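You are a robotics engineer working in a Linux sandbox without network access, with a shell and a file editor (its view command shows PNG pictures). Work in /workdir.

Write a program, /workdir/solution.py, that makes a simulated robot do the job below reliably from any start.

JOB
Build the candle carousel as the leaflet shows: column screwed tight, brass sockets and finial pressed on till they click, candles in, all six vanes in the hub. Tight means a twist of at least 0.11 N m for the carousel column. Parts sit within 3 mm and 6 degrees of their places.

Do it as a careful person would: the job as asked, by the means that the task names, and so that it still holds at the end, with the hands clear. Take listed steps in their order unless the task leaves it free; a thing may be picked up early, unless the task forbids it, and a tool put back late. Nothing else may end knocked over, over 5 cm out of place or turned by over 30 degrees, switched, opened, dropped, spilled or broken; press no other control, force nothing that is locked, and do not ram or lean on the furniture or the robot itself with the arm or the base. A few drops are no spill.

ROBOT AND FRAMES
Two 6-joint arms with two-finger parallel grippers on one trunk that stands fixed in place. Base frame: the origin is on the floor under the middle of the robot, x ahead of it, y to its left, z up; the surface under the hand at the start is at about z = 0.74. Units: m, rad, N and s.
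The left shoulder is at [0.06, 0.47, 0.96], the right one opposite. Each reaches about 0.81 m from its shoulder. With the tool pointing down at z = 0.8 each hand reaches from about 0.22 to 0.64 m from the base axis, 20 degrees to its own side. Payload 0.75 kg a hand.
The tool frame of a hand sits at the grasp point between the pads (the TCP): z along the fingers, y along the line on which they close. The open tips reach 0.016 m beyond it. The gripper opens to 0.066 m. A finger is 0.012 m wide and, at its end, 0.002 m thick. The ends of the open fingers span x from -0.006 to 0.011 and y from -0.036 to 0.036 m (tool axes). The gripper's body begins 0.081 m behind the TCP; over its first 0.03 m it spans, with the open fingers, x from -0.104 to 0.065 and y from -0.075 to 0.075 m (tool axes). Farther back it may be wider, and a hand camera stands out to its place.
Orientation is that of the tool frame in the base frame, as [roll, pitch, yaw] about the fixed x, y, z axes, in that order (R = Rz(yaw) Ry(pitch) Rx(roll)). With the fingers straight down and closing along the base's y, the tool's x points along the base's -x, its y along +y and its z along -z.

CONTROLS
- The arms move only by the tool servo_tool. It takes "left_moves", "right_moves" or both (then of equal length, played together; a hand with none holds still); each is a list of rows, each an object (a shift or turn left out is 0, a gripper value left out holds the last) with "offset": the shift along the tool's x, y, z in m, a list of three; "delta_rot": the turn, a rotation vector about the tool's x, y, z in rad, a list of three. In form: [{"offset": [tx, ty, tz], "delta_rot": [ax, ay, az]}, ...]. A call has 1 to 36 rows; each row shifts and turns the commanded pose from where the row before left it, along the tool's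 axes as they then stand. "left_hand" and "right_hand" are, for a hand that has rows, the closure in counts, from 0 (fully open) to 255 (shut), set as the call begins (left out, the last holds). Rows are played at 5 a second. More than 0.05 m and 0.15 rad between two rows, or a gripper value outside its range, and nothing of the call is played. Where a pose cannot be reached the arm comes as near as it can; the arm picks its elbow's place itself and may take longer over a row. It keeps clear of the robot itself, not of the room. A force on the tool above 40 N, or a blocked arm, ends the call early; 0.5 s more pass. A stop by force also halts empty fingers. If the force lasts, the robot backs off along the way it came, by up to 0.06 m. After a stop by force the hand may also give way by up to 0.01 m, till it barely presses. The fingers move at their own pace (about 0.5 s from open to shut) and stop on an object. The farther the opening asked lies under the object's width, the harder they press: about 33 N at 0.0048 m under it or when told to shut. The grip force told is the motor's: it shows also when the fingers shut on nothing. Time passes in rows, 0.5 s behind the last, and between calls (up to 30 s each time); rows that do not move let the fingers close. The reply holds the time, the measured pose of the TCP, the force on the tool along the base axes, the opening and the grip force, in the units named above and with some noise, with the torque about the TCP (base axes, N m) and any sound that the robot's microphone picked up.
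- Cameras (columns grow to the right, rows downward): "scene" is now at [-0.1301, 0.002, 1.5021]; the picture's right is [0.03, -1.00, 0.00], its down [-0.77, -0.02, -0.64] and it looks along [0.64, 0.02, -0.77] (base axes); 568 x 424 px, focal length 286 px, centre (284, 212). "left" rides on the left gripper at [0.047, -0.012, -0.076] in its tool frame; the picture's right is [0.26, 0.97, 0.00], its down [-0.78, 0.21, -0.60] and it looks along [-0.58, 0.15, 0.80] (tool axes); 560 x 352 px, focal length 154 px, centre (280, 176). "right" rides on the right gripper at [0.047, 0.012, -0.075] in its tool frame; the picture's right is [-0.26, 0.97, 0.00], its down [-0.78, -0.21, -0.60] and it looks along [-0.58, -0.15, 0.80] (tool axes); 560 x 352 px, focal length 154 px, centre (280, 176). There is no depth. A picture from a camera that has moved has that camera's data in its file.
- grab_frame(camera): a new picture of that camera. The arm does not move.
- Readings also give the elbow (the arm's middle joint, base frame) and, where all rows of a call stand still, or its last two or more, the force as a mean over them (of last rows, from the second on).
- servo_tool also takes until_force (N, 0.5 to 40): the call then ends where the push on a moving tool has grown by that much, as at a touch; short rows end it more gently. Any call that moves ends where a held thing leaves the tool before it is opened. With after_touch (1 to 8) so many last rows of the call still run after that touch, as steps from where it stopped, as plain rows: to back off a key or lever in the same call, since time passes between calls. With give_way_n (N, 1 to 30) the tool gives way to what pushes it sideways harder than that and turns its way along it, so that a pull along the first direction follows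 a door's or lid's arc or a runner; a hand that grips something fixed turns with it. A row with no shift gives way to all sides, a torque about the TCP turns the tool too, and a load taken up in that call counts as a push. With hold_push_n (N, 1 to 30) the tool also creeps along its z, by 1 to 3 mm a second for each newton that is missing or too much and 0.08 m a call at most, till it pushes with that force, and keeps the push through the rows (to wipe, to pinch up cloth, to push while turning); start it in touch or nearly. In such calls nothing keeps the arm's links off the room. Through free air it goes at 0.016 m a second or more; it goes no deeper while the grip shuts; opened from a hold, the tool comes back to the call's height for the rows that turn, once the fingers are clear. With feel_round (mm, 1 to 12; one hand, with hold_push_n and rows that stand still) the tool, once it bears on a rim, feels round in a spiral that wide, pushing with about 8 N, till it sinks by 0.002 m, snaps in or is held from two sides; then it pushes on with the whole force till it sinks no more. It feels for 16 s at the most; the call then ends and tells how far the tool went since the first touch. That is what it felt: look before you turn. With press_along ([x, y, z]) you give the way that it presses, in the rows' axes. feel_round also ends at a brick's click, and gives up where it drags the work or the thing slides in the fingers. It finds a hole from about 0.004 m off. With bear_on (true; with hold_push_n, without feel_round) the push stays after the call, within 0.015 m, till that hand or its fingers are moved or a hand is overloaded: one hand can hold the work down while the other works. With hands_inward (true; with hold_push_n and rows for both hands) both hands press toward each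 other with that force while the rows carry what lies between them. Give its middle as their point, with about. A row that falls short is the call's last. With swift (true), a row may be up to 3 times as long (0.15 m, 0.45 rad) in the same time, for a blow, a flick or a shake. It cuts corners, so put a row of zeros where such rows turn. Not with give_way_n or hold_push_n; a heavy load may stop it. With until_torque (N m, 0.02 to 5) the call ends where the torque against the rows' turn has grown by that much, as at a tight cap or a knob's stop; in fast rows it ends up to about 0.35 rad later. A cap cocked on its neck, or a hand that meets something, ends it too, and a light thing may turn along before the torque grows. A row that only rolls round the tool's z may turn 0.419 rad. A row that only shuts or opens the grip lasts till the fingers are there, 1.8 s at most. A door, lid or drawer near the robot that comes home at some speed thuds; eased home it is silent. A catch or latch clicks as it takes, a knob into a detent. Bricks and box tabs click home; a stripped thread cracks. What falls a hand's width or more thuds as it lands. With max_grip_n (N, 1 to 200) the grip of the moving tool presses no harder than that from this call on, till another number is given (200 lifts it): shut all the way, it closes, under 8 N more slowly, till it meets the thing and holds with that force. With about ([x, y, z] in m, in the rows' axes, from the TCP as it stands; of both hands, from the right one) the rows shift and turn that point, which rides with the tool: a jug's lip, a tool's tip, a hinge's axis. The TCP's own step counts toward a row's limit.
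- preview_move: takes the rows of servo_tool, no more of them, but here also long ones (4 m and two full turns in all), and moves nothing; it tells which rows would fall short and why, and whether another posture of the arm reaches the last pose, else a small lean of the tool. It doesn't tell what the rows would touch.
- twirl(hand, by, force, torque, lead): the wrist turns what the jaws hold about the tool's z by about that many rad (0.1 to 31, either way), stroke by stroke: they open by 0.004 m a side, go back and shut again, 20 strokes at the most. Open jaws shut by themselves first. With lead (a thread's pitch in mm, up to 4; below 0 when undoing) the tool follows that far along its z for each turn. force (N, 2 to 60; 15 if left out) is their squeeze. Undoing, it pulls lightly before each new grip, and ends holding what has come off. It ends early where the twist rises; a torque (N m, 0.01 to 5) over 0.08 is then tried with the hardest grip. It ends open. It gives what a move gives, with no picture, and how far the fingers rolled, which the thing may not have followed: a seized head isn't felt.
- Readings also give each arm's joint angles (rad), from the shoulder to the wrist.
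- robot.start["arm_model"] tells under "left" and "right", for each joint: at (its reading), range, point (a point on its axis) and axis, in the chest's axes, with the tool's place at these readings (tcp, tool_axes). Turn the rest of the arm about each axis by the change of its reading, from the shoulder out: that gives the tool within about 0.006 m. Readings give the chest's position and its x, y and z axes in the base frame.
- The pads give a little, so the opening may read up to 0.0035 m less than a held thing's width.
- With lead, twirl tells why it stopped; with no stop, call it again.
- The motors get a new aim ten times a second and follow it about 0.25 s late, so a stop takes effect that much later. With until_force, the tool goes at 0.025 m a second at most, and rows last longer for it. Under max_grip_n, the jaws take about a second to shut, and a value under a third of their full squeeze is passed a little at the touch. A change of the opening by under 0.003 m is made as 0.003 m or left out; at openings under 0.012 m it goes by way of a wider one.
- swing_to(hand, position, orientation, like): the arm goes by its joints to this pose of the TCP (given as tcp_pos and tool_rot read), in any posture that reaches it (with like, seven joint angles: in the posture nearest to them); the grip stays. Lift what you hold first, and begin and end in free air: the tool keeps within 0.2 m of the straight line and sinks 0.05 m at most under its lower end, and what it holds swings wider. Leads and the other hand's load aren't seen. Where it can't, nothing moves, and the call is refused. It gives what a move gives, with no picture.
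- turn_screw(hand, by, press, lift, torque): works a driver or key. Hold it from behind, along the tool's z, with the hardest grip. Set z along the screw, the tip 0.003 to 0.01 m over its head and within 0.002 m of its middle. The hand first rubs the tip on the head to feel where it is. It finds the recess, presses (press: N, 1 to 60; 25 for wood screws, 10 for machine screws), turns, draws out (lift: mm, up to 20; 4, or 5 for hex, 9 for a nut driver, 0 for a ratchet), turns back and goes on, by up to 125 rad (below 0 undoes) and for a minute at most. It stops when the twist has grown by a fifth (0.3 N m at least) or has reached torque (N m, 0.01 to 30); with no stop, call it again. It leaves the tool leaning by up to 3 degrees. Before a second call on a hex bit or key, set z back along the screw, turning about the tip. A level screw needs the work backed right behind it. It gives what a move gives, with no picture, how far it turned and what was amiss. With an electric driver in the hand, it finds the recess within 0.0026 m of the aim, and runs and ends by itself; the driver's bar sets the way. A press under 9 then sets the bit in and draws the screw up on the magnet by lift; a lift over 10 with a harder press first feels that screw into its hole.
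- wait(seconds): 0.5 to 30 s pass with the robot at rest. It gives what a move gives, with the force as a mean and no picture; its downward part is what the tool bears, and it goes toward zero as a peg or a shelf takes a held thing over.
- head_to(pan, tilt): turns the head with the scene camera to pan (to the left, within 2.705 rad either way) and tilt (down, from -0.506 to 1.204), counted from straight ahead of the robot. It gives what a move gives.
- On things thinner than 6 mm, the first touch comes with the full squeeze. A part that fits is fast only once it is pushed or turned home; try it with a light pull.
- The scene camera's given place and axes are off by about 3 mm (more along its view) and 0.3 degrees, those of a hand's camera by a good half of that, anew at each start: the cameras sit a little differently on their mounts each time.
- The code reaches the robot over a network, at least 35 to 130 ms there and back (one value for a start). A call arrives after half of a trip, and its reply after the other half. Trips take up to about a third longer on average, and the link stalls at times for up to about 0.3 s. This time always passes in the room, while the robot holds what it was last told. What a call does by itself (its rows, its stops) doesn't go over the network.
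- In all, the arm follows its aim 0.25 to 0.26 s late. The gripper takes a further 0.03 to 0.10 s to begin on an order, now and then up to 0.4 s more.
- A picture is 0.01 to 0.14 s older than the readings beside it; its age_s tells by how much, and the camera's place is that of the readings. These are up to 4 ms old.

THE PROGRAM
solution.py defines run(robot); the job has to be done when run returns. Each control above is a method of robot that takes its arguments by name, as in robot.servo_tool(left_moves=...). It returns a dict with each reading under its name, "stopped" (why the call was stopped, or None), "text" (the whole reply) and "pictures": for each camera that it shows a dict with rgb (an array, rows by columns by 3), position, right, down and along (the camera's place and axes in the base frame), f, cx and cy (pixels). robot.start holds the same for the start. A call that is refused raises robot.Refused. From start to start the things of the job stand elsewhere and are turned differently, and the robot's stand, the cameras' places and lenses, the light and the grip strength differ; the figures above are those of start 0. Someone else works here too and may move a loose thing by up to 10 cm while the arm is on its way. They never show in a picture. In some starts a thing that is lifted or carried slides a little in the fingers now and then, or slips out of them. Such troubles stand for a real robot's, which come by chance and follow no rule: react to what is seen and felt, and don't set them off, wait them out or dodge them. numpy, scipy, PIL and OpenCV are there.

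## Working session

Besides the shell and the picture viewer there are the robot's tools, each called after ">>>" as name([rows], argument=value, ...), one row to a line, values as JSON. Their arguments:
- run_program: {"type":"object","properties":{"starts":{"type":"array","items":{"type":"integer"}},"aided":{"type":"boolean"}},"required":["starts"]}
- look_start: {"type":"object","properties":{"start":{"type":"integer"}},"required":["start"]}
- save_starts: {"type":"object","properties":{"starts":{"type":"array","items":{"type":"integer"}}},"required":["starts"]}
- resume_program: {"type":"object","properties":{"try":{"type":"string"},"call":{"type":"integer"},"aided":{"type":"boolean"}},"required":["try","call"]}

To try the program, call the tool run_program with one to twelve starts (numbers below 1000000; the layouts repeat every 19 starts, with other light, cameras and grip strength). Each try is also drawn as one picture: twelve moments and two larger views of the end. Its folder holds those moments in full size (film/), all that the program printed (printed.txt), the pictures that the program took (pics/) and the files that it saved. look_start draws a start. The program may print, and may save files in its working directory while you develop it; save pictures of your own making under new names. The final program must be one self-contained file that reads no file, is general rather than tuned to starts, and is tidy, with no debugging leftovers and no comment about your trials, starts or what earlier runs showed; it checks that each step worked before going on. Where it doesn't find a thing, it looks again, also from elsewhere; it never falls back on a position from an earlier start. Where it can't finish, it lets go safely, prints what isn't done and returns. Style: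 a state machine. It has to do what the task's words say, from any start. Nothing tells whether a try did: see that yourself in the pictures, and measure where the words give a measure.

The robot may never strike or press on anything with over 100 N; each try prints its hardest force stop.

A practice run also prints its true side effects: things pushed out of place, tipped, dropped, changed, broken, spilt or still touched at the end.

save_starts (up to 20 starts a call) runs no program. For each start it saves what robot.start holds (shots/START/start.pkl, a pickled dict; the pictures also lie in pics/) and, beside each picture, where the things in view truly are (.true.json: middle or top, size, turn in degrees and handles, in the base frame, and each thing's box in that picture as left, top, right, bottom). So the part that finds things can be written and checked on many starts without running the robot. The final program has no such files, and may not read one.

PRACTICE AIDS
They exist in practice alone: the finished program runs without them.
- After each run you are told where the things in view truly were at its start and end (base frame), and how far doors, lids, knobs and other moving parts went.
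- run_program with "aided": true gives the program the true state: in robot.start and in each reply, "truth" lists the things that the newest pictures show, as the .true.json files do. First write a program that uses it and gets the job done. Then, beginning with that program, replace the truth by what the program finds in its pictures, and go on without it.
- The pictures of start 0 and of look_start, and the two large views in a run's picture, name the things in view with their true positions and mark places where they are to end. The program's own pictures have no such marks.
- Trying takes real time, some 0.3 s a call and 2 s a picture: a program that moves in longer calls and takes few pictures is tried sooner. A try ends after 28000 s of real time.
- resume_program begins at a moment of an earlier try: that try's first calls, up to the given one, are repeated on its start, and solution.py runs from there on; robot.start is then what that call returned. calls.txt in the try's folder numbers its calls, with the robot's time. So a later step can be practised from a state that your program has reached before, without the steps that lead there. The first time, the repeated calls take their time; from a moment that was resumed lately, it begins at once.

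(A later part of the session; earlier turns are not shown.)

```bash
cd /workdir/dev; cat m7_way.py m9_plan.py
```

```text
# ------------------------------------------------------ routes and lookouts

def strain(chain, q):
    """How awkward postures are; infinite where the arm cannot take them."""
    with np.errstate(invalid='ignore'):
        cost = (np.maximum(0, 0.9 - q[..., 2]) / 0.45) ** 2 + (np.maximum(0, 0.6 - q[..., 4]) / 0.3) ** 2 \
            + (np.maximum(0, q[..., 4] - 1.8) / 0.3) ** 2 + 0.3 * np.maximum(0, abs(q[..., 3]) - 1.2) ** 2 \
            + (np.maximum(0, q[..., 2] - 2.4) / 0.3) ** 2 + 0.02 * q[..., 5] ** 2
        fine = chain.allowed(q, 0.04) & (q[..., 2] > 0.42) & (q[..., 4] > 0.22) & (abs(q[..., 0]) < 1.9)
    return np.where(fine, cost, np.inf)


def route(arm, space, goal, rng, margin=0.022):
    """Postures to pass on a clear way to a goal posture; None if there is none."""
    chain, start, load = arm.chain, arm.goal, arm.load
    ends = list(space.gaps(chain, np.array([start, goal]), arm.opening, load))
    leads = np.array([0.55, 0.55, 0.35, 0.12, 0.2, 0.11])

    def lengths(stops):
        return norm(np.diff(stops, axis=0) * leads)

    def slack(stops):
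        marks = np.r_[0, np.cumsum(lengths(stops) + 1e-9)]
        along = rng.permutation(np.arange(0.006, marks[-1], 0.012))
        postures = np.array([np.interp(along, marks, joint) for joint in stops.T]).T
        needs = np.minimum(margin, np.minimum(ends[0] + 0.12 * along, ends[1] + 0.12 * (marks[-1] - along)) - 0.003)
        return all(gap >= need for gap, need in zip(space.gaps(chain, postures, arm.opening, load), needs))

    ways = [np.array([start, goal])]
    for size in np.linspace(0.05, 1, 160):
        vias = [q + size * rng.uniform([-.35, -.9, -.1, 0, 0, 0], [.35, -.1, .7, 0, 0, 0]) for q in (start, goal)]
        vias = [np.clip(q, chain.LOW + 0.15, chain.HIGH - 0.05) for q in vias]
        ways.append(np.array([start] + [vias, vias, vias[:1], vias[1:]][rng.integers(4)] + [goal]))
    return next((way[1:] for way in sorted(ways, key=lambda way: lengths(way).sum()) if slack(way)), None)


def sight(arm, tools, targets):
    """For tool poses, the targets' offsets from the camera and whether it would see them."""
    cameras = tools @ arm.seat
    local = apply(inv(cameras), targets)
    lens = arm.lens()
    pixels = local[..., :2] / np.maximum(local[..., 2:], 1e-3) * lens.f + lens.centre
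    inside = np.all(abs(pixels - lens.centre) < lens.centre - 12, -1)
    if arm.load:
        shape, H = arm.load
        inside &= ~shape.hides(H, arm.seat[:3, 3], apply(inv(tools), targets).reshape(-1, 3)).reshape(inside.shape)
    return targets - cameras[:, None, :3, 3], inside & lens.sees(pixels, local[..., 2])


def tour(arm, postures):
    """The postures in a short order, from where the arm is."""
    order = [arm.goal]
    while postures:
        order.append(postures.pop(int(np.argmin(norm((np.array(postures) - order[-1]) * [3, 3, 2, 1, 1, 1])))))
    return order[1:]


def glances(arm, space, T, targets, count, rng):
    """Postures near a tool pose, with the tool turned the same, whose pictures fix the targets' place best."""
    tools = T @ shift(rng.uniform([-0.06, -0.06, -0.07], [0.05, 0.06, 0.0], (400, 3)))
    postures = arm.chain.inverse(tools)
    keep = strain(arm.chain, postures) < strain(arm.chain, arm.chain.inverse(T)) + 1
    postures, (offsets, seen) = postures[keep], sight(arm, tools[keep], targets)
    way = unit(offsets.mean(1))
    gains = (seen.mean(1) ** 2 / norm(offsets.mean(1)) ** 2)[:, None, None] * (np.eye(3) - way[:, :, None] * way[:, None])
    known, chosen, free = 0.5 * np.eye(3), [], np.ones(len(postures), bool)
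    while len(chosen) < count and free.any():
        best = np.where(free, np.trace(np.linalg.inv(known + gains), axis1=1, axis2=2), np.inf).argmin()
        free[best] = False
        if next(space.gaps(arm.chain, postures[best][None], arm.opening, arm.load)) > 0.016:
            free &= norm(way - way[best]) > 0.12
            known = known + gains[best]
            chosen.append(postures[best])
    return tour(arm, chosen)


def lookouts(arm, space, targets, count, rng, lowest, margin=0.03):
    """Postures whose pictures together cover the targets, in a short order."""
    chain, n = arm.chain, 2500
    aims = targets[rng.integers(len(targets), size=n)]
    radial = np.arctan2(*(aims - chain.shoulder)[:, 1::-1].T)
    tools = hand_pose(aims, radial + rng.uniform(-1, 1, n), rng.uniform(0, 0.75, n), rng.uniform(-np.pi, np.pi, n))
    rays = unit(np.c_[rng.uniform(-0.7, 0.7, n), rng.uniform(-0.9, -0.2, n), np.ones(n)]) * rng.uniform(0.17, 0.36, (n, 1))
    tools = tools @ shift(-apply(arm.seat, rays))
    postures = chain.inverse(tools)
    keep = (strain(chain, postures) < 1.0) & (tools[:, 2, 3] > lowest)
    tools, postures = tools[keep], postures[keep]
    offsets, seen = sight(arm, tools, targets)
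    detail = seen * np.maximum(0, -unit(offsets)[..., 2]) ** 2 * (0.2 / np.maximum(norm(offsets), 0.2)) ** 2
    covered, chosen, open_ = np.full(len(targets), 0.15), [], np.ones(len(tools), bool)
    while len(chosen) < count and open_.any():
        best = np.where(open_, np.sum(1 / covered - 1 / (covered + detail), 1), -1).argmax()
        open_[best] = False
        if next(space.gaps(chain, postures[best][None], arm.opening, arm.load)) >= margin:
            open_ &= norm(tools[:, :3, 3] - tools[best, :3, 3]) > 0.04
            covered += detail[best]
            chosen.append(postures[best])
    return tour(arm, chosen)


class Body:
    """Both arms. One works while the other waits out at its side."""

    def __init__(self, robot, rng):
        self.robot, self.rng, self.rig, self.gripper = robot, rng, Rig(robot.start), Gripper()
        self.arms, self.busy = {hand: Arm(robot, hand, self.rig, self.gripper) for hand in HANDS}, None

    @staticmethod
    def waiting_posture(arm):
        return arm.chain.inverse(hand_pose([0.25, -0.66 * arm.chain.side, 1.05], -0.7 * arm.chain.side, 0.1))

    def travel(self, arm, posture, space, **options):
        if self.busy is not arm:
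            self.park(space)
            arm.resync()
        self.busy = arm
        stops = route(arm, space, posture, self.rng) if np.isfinite(strain(arm.chain, posture)) else None
        if stops is None:
            raise Trouble('there is no clear way')
        arm.follow(np.vstack([arm.sweep(a, b) for a, b in zip([arm.goal, *stops], stops)]), **options)

    def park(self, space):
        if self.busy:
            self.travel(self.busy, self.waiting_posture(self.busy), space)
            self.busy = None

    def look_from(self, arm, postures, space):
        views = []
        for posture in postures:
            self.travel(arm, posture, space, rest=2)
            views.append(arm.look())
        return views

# ---------------------------------------------------------------- planning

class Handling:
    """How one kind of part is held, lifted and set down. Lengths are given in mm, angles in degrees.

    holds: (pose between the pads in the part's frame, width, cost for mounting)
    rests: (direction that points down, cost) for setting it down between two grips
    """

    def __init__(self, holds, depth, steepest, rise, rests=(), squeeze=200, room=14):
        self.holds, self.depth, self.steepest, self.rests = holds, depth / 1000, steepest, rests
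        self.rise, self.squeeze, self.room = rise / 1000, squeeze, room / 1000


def at(x, z, roll=0, yaw=0):
    return turn(2, np.radians(yaw)) @ shift(x / 1000, 0, z / 1000) @ turn(0, np.radians(roll))


def tipped(degrees):
    return np.array([np.sin(np.radians(degrees)), 0, -np.cos(np.radians(degrees))])


HANDLING = {
    'foot': Handling([(at(0, 25, yaw=yaw), 8, 0) for yaw in range(0, 90, 15)], 4, 50, 12),
    'column': Handling([(at(0, 45), 22, 0), (at(0, 70), 22, 0.4), (at(0, 124), 18, 1.5)], 7, 90, 30,
                       [(tipped(91.2), 0.5), (-EZ, 1.5)]),
    'socket': Handling([(at(0, 18), 19.7, 0), (at(0, 2.5), 18, np.inf)], 4, 30, 25,
                       [(-EZ, 0), (tipped(57.2), 0.5), (tipped(109.4), 0.5)]),
    'candle': Handling([(at(0, 34), 13, 0), (at(0, 50), 13, 0.3)], 5, 60, 30, [(-EZ, 0.5), (tipped(90), 1)], squeeze=15),
    'hub': Handling([(at(0, 12, yaw=90), 47.7, 0)], 4, 40, 55, [(-EZ, 0), (EX, 2)], room=18),
    'vane': Handling([(at(14, 5.5), 9.8, 0), (at(25, 5.5), 9.8, 0.7), (at(25, 5.75, roll=90), 11.5, 4)], 4, 45, 28,
                     [((0.17, 0.47, -0.87), 0), ((0, -0.6, -0.8), 0.5), ((0.12, 0.74, -0.66), 1), ((-0.11, 0.99, -0.07), 2),
                      ((0, -0.22, 0.98), 3), ((-0.1, 0.8, 0.6), 3)]),
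    'finial': Handling([(at(0, 8), 15.2, 0)], 4, 45, 40, [(-EZ, 0), (tipped(90), 1)]),
}


class Grips:
    """The tool poses for holding one kind of part, by class and by spin about the part's axis.
    The class stays the same while the part is held; the spin is free, as the part looks the same."""

    def __init__(self, gripper, kind):
        shape, handling = SHAPES[kind], HANDLING[kind]
        pitches = range(0, 181, 15) if shape.order != 1 else range(-170, 181, 10)
        pads, rows = shift(handling.depth * EZ - Gripper.TIP), []
        for (hold, width, cost), pitch, side in itertools.product(handling.holds, pitches, (0, 1)):
            G = hold @ hand_pose(np.zeros(3), 0, np.radians(pitch), np.pi * side) @ pads
            local = apply(inv(G), shape.skin)
            if gripper.body(local).min() > 0.005 and gripper.finger_gap(local, width / 1000 + 0.003).min() > 0:
                steepness = abs(pitch) / handling.steepest
                rows.append((G, width / 1000, cost + 0.1 * side + steepness ** 2 if steepness <= 1 else np.inf))
        poses, self.widths, self.mounting = map(np.array, zip(*rows))
        spins = shape.order or 24
        self.poses = turn(2, 2 * np.pi * np.arange(spins) / spins) @ poses[:, None]
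        self.openings = np.minimum(self.widths + handling.room, Gripper.WIDEST)
        self.outlines = np.array([np.vstack([finger[:4] for finger in gripper.fingers(opening)] + [gripper.bulk])
                                  for opening in self.openings])


class Leg:
    """One carry: a hand takes a part with a grip and brings it to a pose, which may be its goal."""

    def __init__(self, hand, grip, width, opening, target, final, cost):
        self.hand, self.grip, self.width, self.opening = hand, grip, width, opening
        self.target, self.final, self.cost = target, final, cost


class Planner:
    """Finds the cheapest chain of carries that brings a part to a goal, setting it down twice at most."""

    BACK, EXTRA_LEG = 0.04, 2.5

    def __init__(self, rig, gripper, rng):
        self.chains, self.rng = [rig.chain[hand] for hand in HANDS], rng
        self.grips = {kind: Grips(gripper, kind) for kind in HANDLING}

    def stops(self, kind, tools):
        """The poses that must be in reach with these: themselves, backed off, and lifted."""
        return np.array([tools, tools @ shift(0, 0, -self.BACK), shift(0, 0, HANDLING[kind].rise) @ tools])

    def reach_costs(self, kind, poses, mat):
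        """How awkward each grip is for each hand, with the part at each pose."""
        grips = self.grips[kind]
        costs = np.full((len(poses), 2) + grips.poses.shape[:2], np.inf, np.float32)
        p, c, s = np.nonzero(np.einsum('pi,csi->pcs', poses[:, 2, :3], grips.poses[..., :3, 2]) < 0.1)
        tools = poses[p] @ grips.poses[c, s]
        clear = np.concatenate([heights(mat, apply(tools[k:k + 9000], grips.outlines[c[k:k + 9000]])).min(1) > 0
                                for k in range(0, len(tools) + 1, 9000)])
        p, c, s, tools = p[clear], c[clear], s[clear], tools[clear]
        slant = 0.6 * (np.arccos(-tools[:, 2, 2].clip(-1, 1)) / 0.8) ** 2 + 2 * tools[:, 2, 1] ** 2
        for k, chain in enumerate(self.chains):
            costs[p, k, c, s] = strain(chain, chain.inverse(self.stops(kind, tools))).mean(0) + slant
        return costs

    def crowding(self, kind, space, chain, tool, width, opening):
        """The cost of the little room that the hand has on its way to and from a grip."""
        gap = np.inf
        for size, tools in ((opening, tool @ shift(0, 0, np.linspace(0, -self.BACK, 4))),
                            (width, shift(0, 0, np.array([0, 0.5, 1]) * HANDLING[kind].rise) @ tool)):
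            for gap in itertools.accumulate(space.gaps(chain, chain.inverse(tools), size), min, initial=gap):
                if gap < 0.0009:
                    return np.inf
        return (0.0015 / gap) ** 2

    def resting_places(self, kind, space, most=700):
        """Poses on the mat with room around them, and their costs."""
        shape, handling = SHAPES[kind], HANDLING[kind]
        downs, costs = map(np.array, zip(*handling.rests))
        n = 12 * most
        choice = self.rng.integers(len(downs), size=n)
        poses = turn(2, self.rng.uniform(-np.pi, np.pi, n)) @ laid(unit(downs))[choice]
        spots = self.rng.uniform(-1, 1, (n, 2)) * MAT_HALF - apply(poses, shape.middle)[:, :2]
        poses = shift(*spots.T, -(poses[:, 2, :3] @ shape.corners.T).min(1)) @ poses
        outline = apply(poses, shape.skin[::len(shape.skin) // 25])[..., :2]
        gaps = cKDTree(apply(inv(space.mat), space.points)[:, :2]).query(outline, distance_upper_bound=0.08)[0].min(1)
        keep = np.flatnonzero((gaps > 0.018) & np.all(abs(outline) < MAT_HALF, (1, 2)))[:most]
        return space.mat @ poses[keep], costs[choice[keep]] + 0.02 / gaps[keep]

    def plan(self, thing, goal, here, there=None, favour=None):
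        """The first carry toward a goal, or None. Given the room as it is going to be (`there`),
        the part is only set aside, to where it can be taken from then."""
        kind, T = thing.kind, thing.T
        if not thing.shape.order:
            T = T @ turn(2, np.arctan2(T[2, 1], T[2, 0]))
        poses, extra = np.array([T, goal]), np.zeros(0)
        costs = self.reach_costs(kind, poses, here.mat)
        if favour is not None:
            tools = T @ self.grips[kind].poses
            costs[0] -= 1.0 * (np.einsum('csij,ij->cs', tools[..., :3, :3], favour[:3, :3]) > 2.95)
        checked = set()
        steps, cost = (None, np.inf) if there else self.cheapest(kind, poses, costs, extra, checked, here, here)
        if cost > self.EXTRA_LEG + 1.5 and HANDLING[kind].rests and np.isfinite(costs[0]).any():
            places, extra = self.resting_places(kind, there or here)
            poses, costs = np.vstack([poses, places]), np.vstack([costs, self.reach_costs(kind, places, here.mat)])
            steps, cost = self.cheapest(kind, poses, costs, extra + self.EXTRA_LEG, checked, here, there or here)
        if steps is None:
            return None
        grips, ((_, k, c, s), (p, _, _, spin)) = self.grips[kind], steps[:2]
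        self.steps = steps, poses, costs  #dev
        grip = inv(thing.T) @ T @ grips.poses[c, s]
        return Leg(HANDS[k], grip, grips.widths[c], grips.openings[c], poses[p] @ grips.poses[c, spin] @ inv(grip), p == 1, cost)

    def cheapest(self, kind, poses, costs, extra, checked, here, there):
        """Steps (pose, hand, class, spin) from pose 0 to pose 1. Room is checked only for steps that look best."""
        grips, best = self.grips[kind], costs.min(-1)
        for _ in range(3000):
            holding, lying = [best[1] + grips.mounting], [np.full(len(extra), np.inf)]
            for _ in range(2):
                lying.append((best[2:] + holding[-1]).min((1, 2)) + extra)
                via = (best[2:] + lying[-1][:, None, None]).min(0, initial=np.inf)
                holding.append(np.minimum(holding[0], via))
            if there is not here:
                holding[2] = via
            cost = np.min(best[0] + holding[2])
            if not np.isfinite(cost):
                break
            steps, p = [], 0
            for level in (2, 1, 0):
                k, c = np.unravel_index(np.argmin(best[p] + holding[level]), best[p].shape)
                direct = grips.mounting[c] if level < 2 or there is here else np.inf
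                after = int(np.argmin(best[:, k, c] + np.r_[np.inf, direct, lying[level]]))
                steps += [(n, k, c, costs[n, k, c].argmin()) for n in (p, after)]
                p = after
                if p == 1:
                    break
            due = sorted(set(steps) - checked)
            if not due:
                return steps, cost
            for p, k, c, s in due:
                checked.add((p, k, c, s))
                costs[p, k, c, s] += self.crowding(kind, there if p else here, self.chains[k], poses[p] @ grips.poses[c, s],
                                                   grips.widths[c], grips.openings[c])
                best[p, k, c] = costs[p, k, c].min()
                if not np.isfinite(costs[p, k, c, s]):
                    break
        return None, np.inf

    def target(self, kind, arm, leg, space, targets, costs=0.0):
        """The best of some poses for the part as the hand now holds it, or None."""
        tools = targets @ inv(arm.load[1])
        costs = costs + strain(arm.chain, arm.chain.inverse(self.stops(kind, tools))).mean(0) + 2 * tools[:, 2, 2] + 2
        best, least = None, np.inf
        for k in np.argsort(costs)[:60]:
            if costs[k] < least:
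                cost = costs[k] + self.crowding(kind, space, arm.chain, tools[k], leg.width, leg.opening)
                best, least = (targets[k], cost) if cost < least else (best, least)
        return best
```

```bash
cd /workdir/dev; cat m3_shape.py ma_bench.py; cat hooks.py
```

```text
# ------------------------------------------------------------------ shapes

def ring(radius, z, count=32, centre=(0.0, 0.0), phase=0.0):
    a = phase + 2 * np.pi * np.arange(count) / count
    return np.c_[centre[0] + radius * np.cos(a), centre[1] + radius * np.sin(a), np.full(count, float(z))]


def lathe(*profile, **options):
    """Corners of a convex turned piece, from (radius, z) pairs."""
    return np.vstack([ring(r, z, **options) for r, z in profile])


def box(xs, ys, zs):
    return np.array(list(itertools.product(xs, ys, zs)), float)


def planes_of(corners):
    equations = ConvexHull(corners).equations
    return equations[np.unique(equations.round(5) + 0.0, axis=0, return_index=True)[1]]


def ray_spans(planes, eye, rays):
    """Where the rays eye + t * ray enter and leave a convex piece."""
    room = -(planes[:, :3] @ eye + planes[:, 3])
    rate = rays @ planes[:, :3].T
    t = room / np.where(abs(rate) < 1e-12, 1e-12, rate)
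    return np.where(rate < -1e-12, t, -np.inf).max(-1), np.where(rate >= -1e-12, t, np.inf).min(-1)


class Field:
    """Signed distance to a set of convex pieces (m), tabulated out to a reach."""

    def __init__(self, pieces, step, reach):
        corners = np.vstack(pieces)
        self.low, self.step = corners.min(0) - reach, step
        solid = np.zeros(np.ceil((np.ptp(corners, axis=0) + 2 * reach) / step).astype(int) + 1, bool)
        for piece in pieces:
            block = tuple(slice(int(a), int(b) + 2) for a, b in zip(*(np.array([piece.min(0), piece.max(0)]) - self.low) / step))
            cells = np.moveaxis(np.mgrid[block], 0, -1) * step + self.low
            inside = np.ones(cells.shape[:-1], bool)
            for plane in planes_of(piece):
                inside &= cells @ plane[:3] + plane[3] < 0.45 * step
            solid[block] |= inside
        table = ndimage.distance_transform_edt(~solid) - np.maximum(ndimage.distance_transform_edt(solid) - 1, 0)
        self.table = np.minimum(table * step, reach).astype(np.float32)

    def __call__(self, points):
        index = [np.clip(((points[..., k] - self.low[k]) / self.step + 0.5).astype(np.int32), 0, n - 1)
                 for k, n in enumerate(self.table.shape)]
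        return self.table[tuple(index)]


def skin(pieces, spacing):
    """Points spread over the surfaces of convex pieces."""
    points = []
    for piece in pieces:
        for a, b, c in piece[ConvexHull(piece).simplices]:
            n = int(max(norm(b - a), norm(c - a), norm(c - b)) / spacing * 1.5) + 1
            i, j = np.nonzero(np.add.outer(np.arange(n + 1), np.arange(n + 1)) <= n)
            points.append(a + np.outer(i / n, b - a) + np.outer(j / n, c - a))
    points = np.vstack(list(pieces) + points)
    return points[np.unique(np.rint(points / spacing), axis=0, return_index=True)[1]]


class Shape:
    """Convex pieces (material, corners in mm) and the rims of holes, sampled along their edges.
    It looks the same at `order` turns about its z axis; at every turn if that is 0."""

    def __init__(self, pieces, rims=(), spacing=1.5, order=0):
        self.order = order
        self.pieces = [np.asarray(corners) / 1000 for _, corners in pieces]
        self.materials = [material for material, _ in pieces]
        self.planes = [planes_of(p) for p in self.pieces]
        self.corners = np.vstack(self.pieces)
        self.middle = (self.corners.min(0) + self.corners.max(0)) / 2
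        self.radius = norm(self.corners - self.middle).max()
        edges = []
        for k, piece in enumerate(self.pieces):
            hull = ConvexHull(piece)
            for i, j in zip(*np.nonzero(hull.neighbors > np.arange(len(hull.neighbors))[:, None])):
                n1, n2 = hull.equations[i, :3], hull.equations[hull.neighbors[i, j], :3]
                if n1 @ n2 < 0.99995:
                    edges.append((*piece[np.delete(hull.simplices[i], j)], n1, n2, k))
        for loop, normal in rims:
            loop = np.asarray(loop) / 1000
            edges += [(a, b, normal, normal, -1) for a, b in zip(loop, np.roll(loop, -1, 0))]
        rows, due = [], 0.5
        for a, b, n1, n2, k in edges:
            due += norm(b - a) * 1000 / spacing
            count, due = int(due), due % 1
            rows += [(*(a + (b - a) * (i + 0.5) / count), *unit(b - a), *n1, *n2, k) for i in range(count)]
        rows = np.array(rows)
        self.points, self.tangents, self.n1, self.n2 = np.split(rows[:, :12], 4, axis=1)
        self.owner = rows[:, 12].astype(int)
        self.crease = (np.sum(self.n1 * self.n2, 1) < 0.8) | (self.owner < 0)
        self.margin = 0.002 * spacing
        self.skin = skin(self.pieces, self.margin)

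    def probes(self):
        """Points just inside and just outside the edges, their materials and their signed weights."""
        out, names = unit(self.n1 + self.n2), np.array(self.materials)[self.owner]
        outside = self.points + 1.3 * self.margin * out
        fit = (self.owner >= 0) & names.astype(bool) & (self.depth_outside(outside) > 0.6 * self.margin)
        groups = [np.flatnonzero(fit & (names == name)) for name in sorted(set(names[fit]))]
        shares, count = np.sqrt([len(group) for group in groups]), 70 if self.radius < 0.1 else 300
        keep = np.concatenate([np.random.default_rng(0).choice(group, int(count * share / shares.sum()))
                               for group, share in zip(groups, shares)])
        return (np.vstack([(self.points - 0.7 * self.margin * out)[keep], outside[keep]]), np.tile(names[keep], 2),
                np.repeat([1, -1], len(keep)) / len(keep))

    def rests(self):
        """The directions (shape's frame) that can point down while it lies still on a level top."""
        planes, centre = planes_of(self.corners), np.argwhere(self.field.table <= 0).mean(0) * self.field.step + self.field.low
        feet = centre - planes[:, :3] * (planes @ np.r_[centre, 1])[:, None]
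        return planes[(feet @ planes[:, :3].T + planes[:, 3]).max(1) < 1e-6, :3]

    def field(self):
        return Field(self.pieces, max(0.001, self.radius / 50), 0.03)

    def outline(self, eye):
        """Edge samples seen from the eye (shape's frame): indices, outward ways, outer or not."""
        sight = eye - self.points
        front1, front2 = np.sum(self.n1 * sight, 1) > 0, np.sum(self.n2 * sight, 1) > 0
        index = np.flatnonzero((front1 != front2) | (self.crease & front1))
        outer = (front1 != front2)[index]
        out = unit(np.cross(self.tangents[index], sight[index]))
        out *= np.where(np.sum(out * (self.n1 + self.n2)[index], 1) < 0, -1, 1)[:, None]
        rays = self.points[index] + 1e-4 * out - eye
        slack = 4e-4 / norm(rays)
        seen = np.ones(len(index), bool)
        for k, planes in enumerate(self.planes):
            enter, leave = ray_spans(planes, eye, rays)
            hit = (enter < leave) & (leave > 0) & (self.owner[index] != k)
            seen &= ~(hit & (enter < 1 - slack))
            outer &= ~hit
        return index[seen], out[seen], outer[seen]

    def hides(self, T, eye, points):
        """Which base-frame points this shape at T hides from the eye."""
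        back = inv(T)
        eye = apply(back, eye)
        rays = apply(back, points) - eye
        along = np.clip((rays @ (self.middle - eye)) / np.sum(rays * rays, -1), 0, 1)
        near = np.flatnonzero(norm(eye + rays * along[:, None] - self.middle) < self.radius)
        hidden = np.zeros(len(rays), bool)
        for planes in self.planes if len(near) else ():
            enter, leave = ray_spans(planes, eye, rays[near])
            hidden[near] |= (enter < leave) & (leave > 0) & (enter < 1 - 6e-4 / norm(rays[near]))
        return hidden

    def depth_outside(self, points):
        """About how far points (shape's frame) lie outside it; below zero inside."""
        return np.min([(points @ p[:, :3].T + p[:, 3]).max(-1) for p in self.planes], 0)


# ------------------------------------------------------------ edge fitting

COLOUR_AXES = np.array([[0.3, 0.4, 0.3], [1.3, -1.3, 0.0], [0.6, 0.6, -1.2]], np.float32)


def smoothed(view, blur):
    if blur not in view.cache:
        view.cache[blur] = cv2.GaussianBlur(view.rgb.astype(np.float32) @ COLOUR_AXES.T, (0, 0), blur)
    return view.cache[blur]


def seen_edges(shape, T, view, others=(), most=160):
    """The shape's visible edge samples: places, pixels, pixel normals, weights and outer flags."""
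    index, out, outer = shape.outline(apply(inv(T), view.eye))
    keep = np.unique(np.linspace(0, len(index) - 1, min(most, len(index))).astype(int))
    index, out, outer = index[keep], out[keep], outer[keep]
    X = apply(T, shape.points[index])
    pixel, depth = view.project(X)
    along = view.project(X + 1e-4 * shape.tangents[index] @ T[:3, :3].T)[0] - pixel
    normal = unit(along[:, ::-1] * [1, -1])
    outward = view.project(X + 1e-4 * out @ T[:3, :3].T)[0] - pixel
    normal *= np.where(np.sum(normal * outward, 1) < 0, -1, 1)[:, None]
    good = view.sees(pixel, depth)
    for other, where in [*others, *view.hiders]:
        good &= ~other.hides(where, view.eye, X)
    weight = np.minimum(1, norm(along) * depth / (1e-4 * view.f)) * np.where(outer | (shape.owner[index] < 0), 1, 0.4)
    return X[good], pixel[good], normal[good], weight[good], outer[good]


def edge_strength(before, after):
    """Colour step between two samples, for the brightness there."""
    return norm(after - before) / (25 + 0.25 * (before[..., 0] + after[..., 0]))


def nearest_edges(view, pixel, normal, reach):
    """For each sample, the offset along its normal to the likeliest edge, and that edge's worth."""
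    steps = np.arange(-np.ceil(2 * reach) - 3, np.ceil(2 * reach) + 3.5) / 2
    side = normal[:, None, ::-1] * [0.7, -0.7]
    line = pixel[:, None] + steps[:, None] * normal[:, None]
    image = smoothed(view, 0.6)
    profile = (sample(image, line + side) + sample(image, line - side)) / 2
    slope = norm(profile[:, 3:] - profile[:, :-3])
    strength = edge_strength(profile[:, :-3], profile[:, 3:])[:, 1:-1]
    left, middle, right = slope[:, :-2], slope[:, 1:-1], slope[:, 2:]
    offset = steps[2:-3] + 0.25 + 0.25 * (left - right) / np.minimum(left - 2 * middle + right, -1e-6)
    worth = np.where((middle >= left) & (middle > right), strength ** 2 / (strength ** 2 + 0.22 ** 2), 0)
    best = np.arange(len(pixel)), (worth * np.exp(-(offset / reach) ** 2)).argmax(1)
    return np.clip(offset[best], -reach, reach), worth[best]


class Fit:
    """A pose with how well the pictures bear it out (0 to 1) and how much of it was seen."""

    def __init__(self, T, score, seen, information):
        self.T, self.score, self.seen, self.information = T, score, seen, information


def edge_terms(parts, centre, view, others, width):
    """Normal equations for shifting and turning (shape, pose) parts about a centre onto a view's
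    edges, and how much of their outline matches out of how much."""
    H, b, match = np.zeros((6, 6)), np.zeros(6), np.zeros(2)
    for k, (shape, T) in enumerate(parts):
        X, pixel, normal, weight, _ = seen_edges(shape, T, view, list(others) + parts[:k] + parts[k + 1:])
        if len(X) < 4:
            continue
        offset, worth = nearest_edges(view, pixel, normal, width)
        depth = (X - view.eye) @ view.T[:3, 2]
        slope = (pixel - view.centre) / view.f
        push = (np.c_[normal, -np.sum(normal * slope, 1)] * (view.f / depth)[:, None]) @ view.T[:3, :3].T
        J = np.c_[push, np.cross(X - centre, push)]
        weight = weight * min(1.0, np.ptp(pixel, axis=0).sum() * 2.0 / len(X))
        w = weight * worth / (1 + (offset / (0.45 * width)) ** 2) / (0.8 * width) ** 2
        H += (J.T * w) @ J
        b += J.T @ (w * offset)
        match += np.sum(weight * worth * np.exp(-(offset / 0.9) ** 2)), weight.sum()
    return H, b, match


def refine(shape, T, views, others=(), riders=(), reach=(4, 3, 2, 1.5, 1.2), spread=(0.01, 0.2)):
    """Pull a shape, with its riders (shape, place), onto the pictures' edges. It moves about its
    middle; `spread` (m and rad, one figure each or one for each base axis) holds it to the first guess."""
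    first, stiffness = T, np.diag(np.repeat(spread, 6 // len(spread)) ** -2.0)
    for step, width in enumerate(tuple(reach) + (reach[-1],)):
        centre, parts = apply(T, shape.middle), [(shape, T)] + [(rider, T @ place) for rider, place in riders]
        H, b, (hit, total) = map(sum, zip(*(edge_terms(parts, centre, view, others, width) for view in views)))
        if step == len(reach):
            return Fit(T, hit / (total + 1e-6), total, H)
        away = np.r_[centre - apply(first, shape.middle), rotvec(T @ inv(first))]
        move = np.linalg.solve(H + stiffness, b - stiffness @ away)
        T = shift(move[:3]) @ turned(T, move[3:], centre)


def polish(rig, views, bodies):
    """Calibrate further on the edges of level bodies: things that lie at a known height."""
    first, prior = rig.errors(), 0.15 * rig.information + np.diag(rig.SPREAD ** -2)
    stiffness = np.diag(np.array([0.05, 0.05, 0.0003, 0.0003, 0.0003, 0.2]) ** -2)
    heights = [body[0].T[2, 3] for body in bodies]
    for width in (10, 8, 6, 5, 4, 3, 2.5, 2, 1.5, 1.5, 1.2, 1.2):
        shifts, turns = rig.rates(views)
        H, b, terms = prior.copy(), prior @ (first - rig.errors()), []
        for body, height in zip(bodies, heights):
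            T = body[0].T
            own, mixed = stiffness.copy(), np.zeros((6, len(first)))
            pull = stiffness @ np.r_[0, 0, height - T[2, 3], arc(T[:3, 2], EZ)]
            for view, d_eye, d_turn in zip(views, shifts, turns):
                Hv, bv, _ = edge_terms([(thing.shape, thing.T) for thing in body], T[:3, 3], view, (), width)
                D = -np.c_[d_eye + np.cross(d_turn, T[:3, 3] - view.eye), d_turn].T
                own, mixed, pull = own + Hv, mixed + Hv @ D, pull + bv
                H, b = H + D.T @ Hv @ D, b + D.T @ bv
            terms.append(np.linalg.solve(own, np.c_[pull, mixed]))
            H, b = H - mixed.T @ terms[-1][:, 1:], b - mixed.T @ terms[-1][:, 0]
        change = np.linalg.solve(H, b)
        rig.adopt(rig.errors() + change, views)
        for body, term in zip(bodies, terms):
            move = term[:, 0] - term[:, 1:] @ change
            body[0].place = shift(move[:3]) @ turned(body[0].T, move[3:])

# ------------------------------------------------------ the things in view

FAMILIES = (('hub',), ('candle',), ('vane',), ('column',), ('socket', 'finial'))
UPRIGHT = (0.004, 0.004, 0.001, 0.003, 0.003, 0.1)


class Bench:
    """What is known of the things on the table, and the looking that keeps it so."""

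    def __init__(self, body, rng):
        self.body, self.rng, self.palette = body, rng, Palette()
        self.mat, self.fixtures, self.loose = None, [], []
        self.parts = carousel(np.eye(4))
        self.foot, self.built = self.parts[0], self.parts[:1]

    def things(self, without=None):
        return [thing for thing in self.fixtures + self.built + self.loose if thing is not without]

    def space(self, without=None):
        return Space(self.body.gripper, self.mat, self.things(without))

    def around(self, thing):
        """The shapes and poses of the other things near one."""
        return [(other.shape, other.T) for other in self.things(thing)
                if other.shape.depth_outside(apply(inv(other.T), thing.middle)) < thing.shape.radius + 0.1]

    def missing(self):
        """The kinds of the parts whose whereabouts are not known."""
        kinds = collections.Counter(part.kind for part in self.parts)
        kinds.subtract(thing.kind for thing in self.built + self.loose)
        return list(kinds.elements())

    def look_over(self, space, centre, half, count):
        """Pictures by both hands of a stretch of the table, given in the mat's frame."""
        low, high = np.maximum(centre - half, (-0.21, -0.48)), np.minimum(centre + half, (0.26, 0.58))
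        spots = box(*(np.arange(a, b + 0.001, 0.03) for a, b in zip(low, high)), (0,))
        views = []
        for arm in sorted(self.body.arms.values(), key=lambda arm: arm is not self.body.busy):
            own = spots[spots[:, 1] * arm.chain.side < 0.12]
            if len(own) > 0.3 * len(spots):
                postures = lookouts(arm, space, apply(self.mat.T, own), count, self.rng, self.mat.T[2, 3] + 0.12)
                views += self.body.look_from(arm, postures, space)
        return views

    def survey(self):
        """Find the mat, calibrate the arms on pictures of it, and find what stands and lies there."""
        body, level = self.body, TABLE_HEIGHT + MAT_THICKNESS
        scene = View('scene', body.robot.grab_frame(camera='scene')['pictures']['scene'])
        fit = find_level(self.palette, [scene], SHAPES['mat'], shift(0.48, 0, level), (0.2, 0.35), 0.2, self.rng)
        mat = self.mat = Thing('mat', fit.T)
        pixels = np.stack(np.meshgrid(*map(np.arange, scene.near.shape[::-1])), -1)
        scene.near[apply(inv(mat.T), scene.on_level(pixels, TABLE_HEIGHT))[..., 0] < -0.23] = 0
        racks = Thing('racks', np.eye(4), mat)
        self.fixtures = [racks, Thing('other kit', np.eye(4), mat), Thing('trunk', np.eye(4))]
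        likely = [Thing('leaflet', shift(0.16, y, -MAT_THICKNESS), mat) for y in (-0.15, 0.15)] \
            + [Thing('candle', T, mat) for T in RACK_PLACES['candle']]
        views = self.look_over(Space(body.gripper, mat, self.fixtures + likely), np.zeros(2), 1.0, 14)
        body.rig.calibrate([scene] + views)
        mat.place = levelled(refine(mat.shape, mat.T, views, reach=(12, 9, 7, 5, 4, 3, 2), spread=(0.02, 0.05)).T, level)
        self.palette.balance([scene] + views, mat)
        self.find_foot(views)
        polish(body.rig, [scene] + views, [[mat, racks], [self.foot]])
        for arm in body.arms.values():
            arm.goal = arm.q
        guess = mat.T @ shift(0.23, 0, -MAT_THICKNESS)
        fit = find_level(self.palette, [scene] + views, SHAPES['leaflet'], guess, (0.1, 0.35), 0.3, self.rng)
        self.fixtures.append(Thing('leaflet', fit.T))
        self.search(views, np.zeros(2), 1.0)

    def find_foot(self, views):
        fit = find_level(self.palette, views, self.foot.shape, self.mat.T, (0.2, 0.35), 0, self.rng)
        T = turn_to_pins(self.palette, views, fit.T)
        self.foot.place = levelled(alike(T, self.foot.T, 4), self.mat.T[2, 3])

    def searcher(self, views, centre, half, without=None):
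        low, high = np.maximum(centre - half, (-0.24, -0.6)), np.minimum(centre + half, (0.29, 0.58))
        corners = apply(self.mat.T, box(*zip(low, high), (-0.009, 0.045)))
        return Search(self.palette, views, self.mat, self.things(without), corners.min(0), corners.max(0), self.rng)

    def search(self, views, centre, half):
        """Look for the missing parts within a stretch of the table."""
        search = self.searcher(views, centre, half)
        for family in FAMILIES:
            kinds = [kind for kind in self.missing() if kind in family]
            if kinds:
                seeds = [(kinds[0], self.mat.T @ T) for T in RACK_PLACES.get(kinds[0], ())]
                fits = search.find(kinds, seeds)
                self.loose += [Thing(fit.kind, fit.T) for fit in fits]
                log('found', [(fit.kind, round(fit.worth, 2)) for fit in fits], 'of', len(kinds))  #dev

    def seek(self, place, half, count):
        """Take new pictures around a place, and look in them for the missing parts."""
        centre = apply(inv(self.mat.T), place)[:2]
        self.search(self.look_over(self.space(), centre, half, count), centre, half + 0.05)

    def refit(self, thing, views):
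        """Bring a loose part's pose up to date from close pictures; false if they do not show it there."""
        if thing is self.foot:
            return self.refit_built(thing, views)
        search = self.searcher(views, apply(inv(self.mat.T), thing.middle)[:2], thing.shape.radius + 0.035, thing)
        fits = [search.fit(thing.kind, thing.T[None], ())]
        if fits[0].worth < 1.3 or thing.shape.radius < 0.03:
            fits += [search.fit(thing.kind, search.guesses(thing.shape, cells, [1000, 700, 500, 500]))
                     for cells in itertools.islice(search.leads(thing.shape), 1)]
        fit = max(fits, key=lambda fit: fit.worth + 0.02 * (fit is fits[0]))
        log('refit', thing.kind, [round(f.worth, 2) for f in fits], change(thing.T, fit.T, thing.shape))  #dev
        note('refit', views, [(thing.shape, fit.T)])  #dev
        if fit.worth > 0.9:
            thing.place = alike(fit.T, thing.T, thing.shape.order)
        return fit.worth > 0.9

    def fit_built(self, part, views, arm=None, reach=(5, 4, 3, 2, 1.5, 1.2), spread=UPRIGHT):
        """A fit for a part of the carousel where it should be, in pictures that a held part may partly hide."""
        for view in views:
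            view.hiders = [(arm.load[0], view.tool @ arm.load[1])] if arm and arm.load else []
        return refine(part.shape, part.T, views, self.around(part), reach=reach, spread=spread)

    def refit_built(self, part, views, arm=None):
        """Bring the carousel's pose up to date from close pictures of one of its parts."""
        fit = self.fit_built(part, views, arm)
        log('built', part.kind, round(fit.score, 2), round(fit.seen), change(part.T, fit.T, part.shape))  #dev
        note('built', views, [(part.shape, fit.T)])  #dev
        if fit.score < 0.35:
            return False
        if part is self.foot:
            self.foot.place = fit.T
        else:
            self.foot.place = shift(fit.T[:3, 3] - part.T[:3, 3]) @ self.foot.T
        if part.kind == 'hub':
            part.place = alike(part.place, inv(part.host.T) @ fit.T, 0)
        return True

    def refind_carousel(self):
        """Look for the carousel anew, with the turn of its foot and of its hub."""
        views = self.look_over(self.space(), apply(inv(self.mat.T), self.foot.T[:3, 3])[:2], 0.16, 5)
        self.find_foot(views)
        self.refit_built(self.foot, views)
        for hub in (part for part in self.built if part.kind == 'hub'):
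            vanes = [(part.shape, part.place) for part in self.built if part.host is hub]
            fits = [refine(hub.shape, hub.T @ turn(2, a), views, riders=vanes, reach=(4, 3, 2, 1.5), spread=UPRIGHT)
                    for a in np.arange(0, 2 * np.pi if vanes else np.pi / 3, 0.15)]
            hub.place = alike(hub.place, inv(hub.host.T) @ max(fits, key=lambda fit: fit.score).T, 0)
"""dev hooks, injected into lib"""
import pickle, time, os, sys, io
import numpy as np, cv2
import lib
from lib import *
from sheet import sheet
exec(open('/workdir/dev/rec.py').read().replace("if extra: print(","if extra: log("))
class G: robot=None; f=None; t0=time.time(); quiet=False; stop=None; pics=True; echo=False
def log(*a):
    if G.f is None: G.f=open('log.txt','a')
    line=f"{getattr(G.robot,'n',0)} "+' '.join(str(x) for x in a).replace('np.float64','').replace('  ',' ').replace('[ ','[')
    G.f.write(line+'\n'); G.f.flush()
    if G.echo: print(line)
def change(A,B,shape):
    if not shape.order: B=alike(B,A,0)
    return f"d{mm(B[:3,3]-A[:3,3])} r{deg(rotvec(B@inv(A)))}"
def draw(view,items,scale=3,centre=None,size=60):
    c=view.project(apply(items[0][1],items[0][0].middle) if centre is None else centre)[0]
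    M=np.array([[scale,0,scale*(size-c[0])],[0,scale,scale*(size-c[1])]],float)
    im=cv2.warpAffine(view.rgb,M,(int(2*size*scale),)*2,flags=cv2.INTER_CUBIC)
    for k,(sh,T) in list(enumerate(items))[::-1]:
        X,px,*_=seen_edges(sh,T,view,[],most=200)
        for p in px@M[:,:2].T+M[:,2]: cv2.circle(im,tuple(np.rint(p*16).astype(int)),8,[(0,255,255),(255,0,255),(0,255,0),(80,80,255)][k%4],-1,cv2.LINE_AA,4)
    return im
def note(tag,views,items):
    if not G.pics or not views: return
    os.makedirs('n',exist_ok=True); ims=[]
    for v in views[:4]:
        sh,T=items[0]; c=apply(T,sh.middle); size=float(np.clip(1.25*sh.radius*v.f/max(norm(c-v.eye),.03),40,170)); ims.append(draw(v,items,150/size,c,size))
    sheet(ims,4 if len(ims)>3 else len(ims),f"n/{G.robot.n:04d}_{tag}.jpg")
def describe(B):
    if not B.leg: return 'NONE'
    steps,poses,costs=B.planner.steps; g=B.planner.grips[B.part.kind]; o=[]
    for p,k,c,s in steps:
        W=poses[p]@g.poses[c,s]
        o.append(f"{'LR'[k]}{deg(angle_between(W[:3,2],-EZ)):.0f}"+('' if p==1 else f"@{mm(apply(inv(B.bench.mat.T),poses[p][:3,3])[:2]).round().astype(int)}t{deg(angle_between(poses[p][:3,2],EZ)):.0f}")+f"({costs[p,k,c,s]:.1f})")
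    return f"{B.leg.cost:.1f} w{mm(B.leg.width)} "+' '.join(o)
class Pk(pickle.Pickler):
    def persistent_id(s,o):
        if isinstance(o,Shape): return ('shape',[k for k,v in SHAPES.items() if v is o][0])
        if o is G.robot and o is not None: return ('robot',)
        if isinstance(o,Gripper): return ('gripper',)
        if isinstance(o,Planner): return ('planner',)
def dump(B,state,path):
    keep=[(a.depths,) for a in B.body.arms.values()]
    for a in B.body.arms.values(): a.depths={}
    for v in getattr(B,'views',[]): v.cache={}
    with open(path,'wb') as f: Pk(f).dump((B,state,G.robot.n))
    for a,k in zip(B.body.arms.values(),keep): a.depths=k[0]
def restore(path,robot):
    g=Gripper()
    class Un(pickle.Unpickler):
        def persistent_load(s,i): return SHAPES[i[1]] if i[0]=='shape' else {'robot':robot,'gripper':g,'planner':None}[i[0]]
    B,state,n=Un(open(path,'rb')).load(); B.planner=Planner(B.body.rig,g,B.rng)
    if robot is not None: robot.n=n
    G.robot=robot
    return B,state
def checkpoint(B,state):
    name=state.__name__; log('==',name,B.part.kind if B.part else '',f'{time.time()-G.t0:.0f}s')
    if name in('choose','mount','screw','inspect','recover') and G.pics: os.makedirs('s',exist_ok=True); dump(B,name,f's/{G.robot.n:04d}_{name}.pkl')
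    if G.stop and G.stop(B,name): raise Stop()
class Stop(Exception): pass
for k in ('log','note','change','describe','checkpoint','mm','deg'): setattr(lib,k,globals()[k])
def start(robot,path=None,stop=None):
    G.robot=robot=Recorder(robot,1 if path else 0); G.stop=stop
    try:
        if path: B,state=restore('/workdir/runs/'+path,robot); B.run(getattr(B,state))
        else: Builder(robot).run()
    except Stop: print('stopped at',robot.n)
    print('calls',robot.n,f'{time.time()-G.t0:.0f}s cpu {time.process_time():.0f}s')
```

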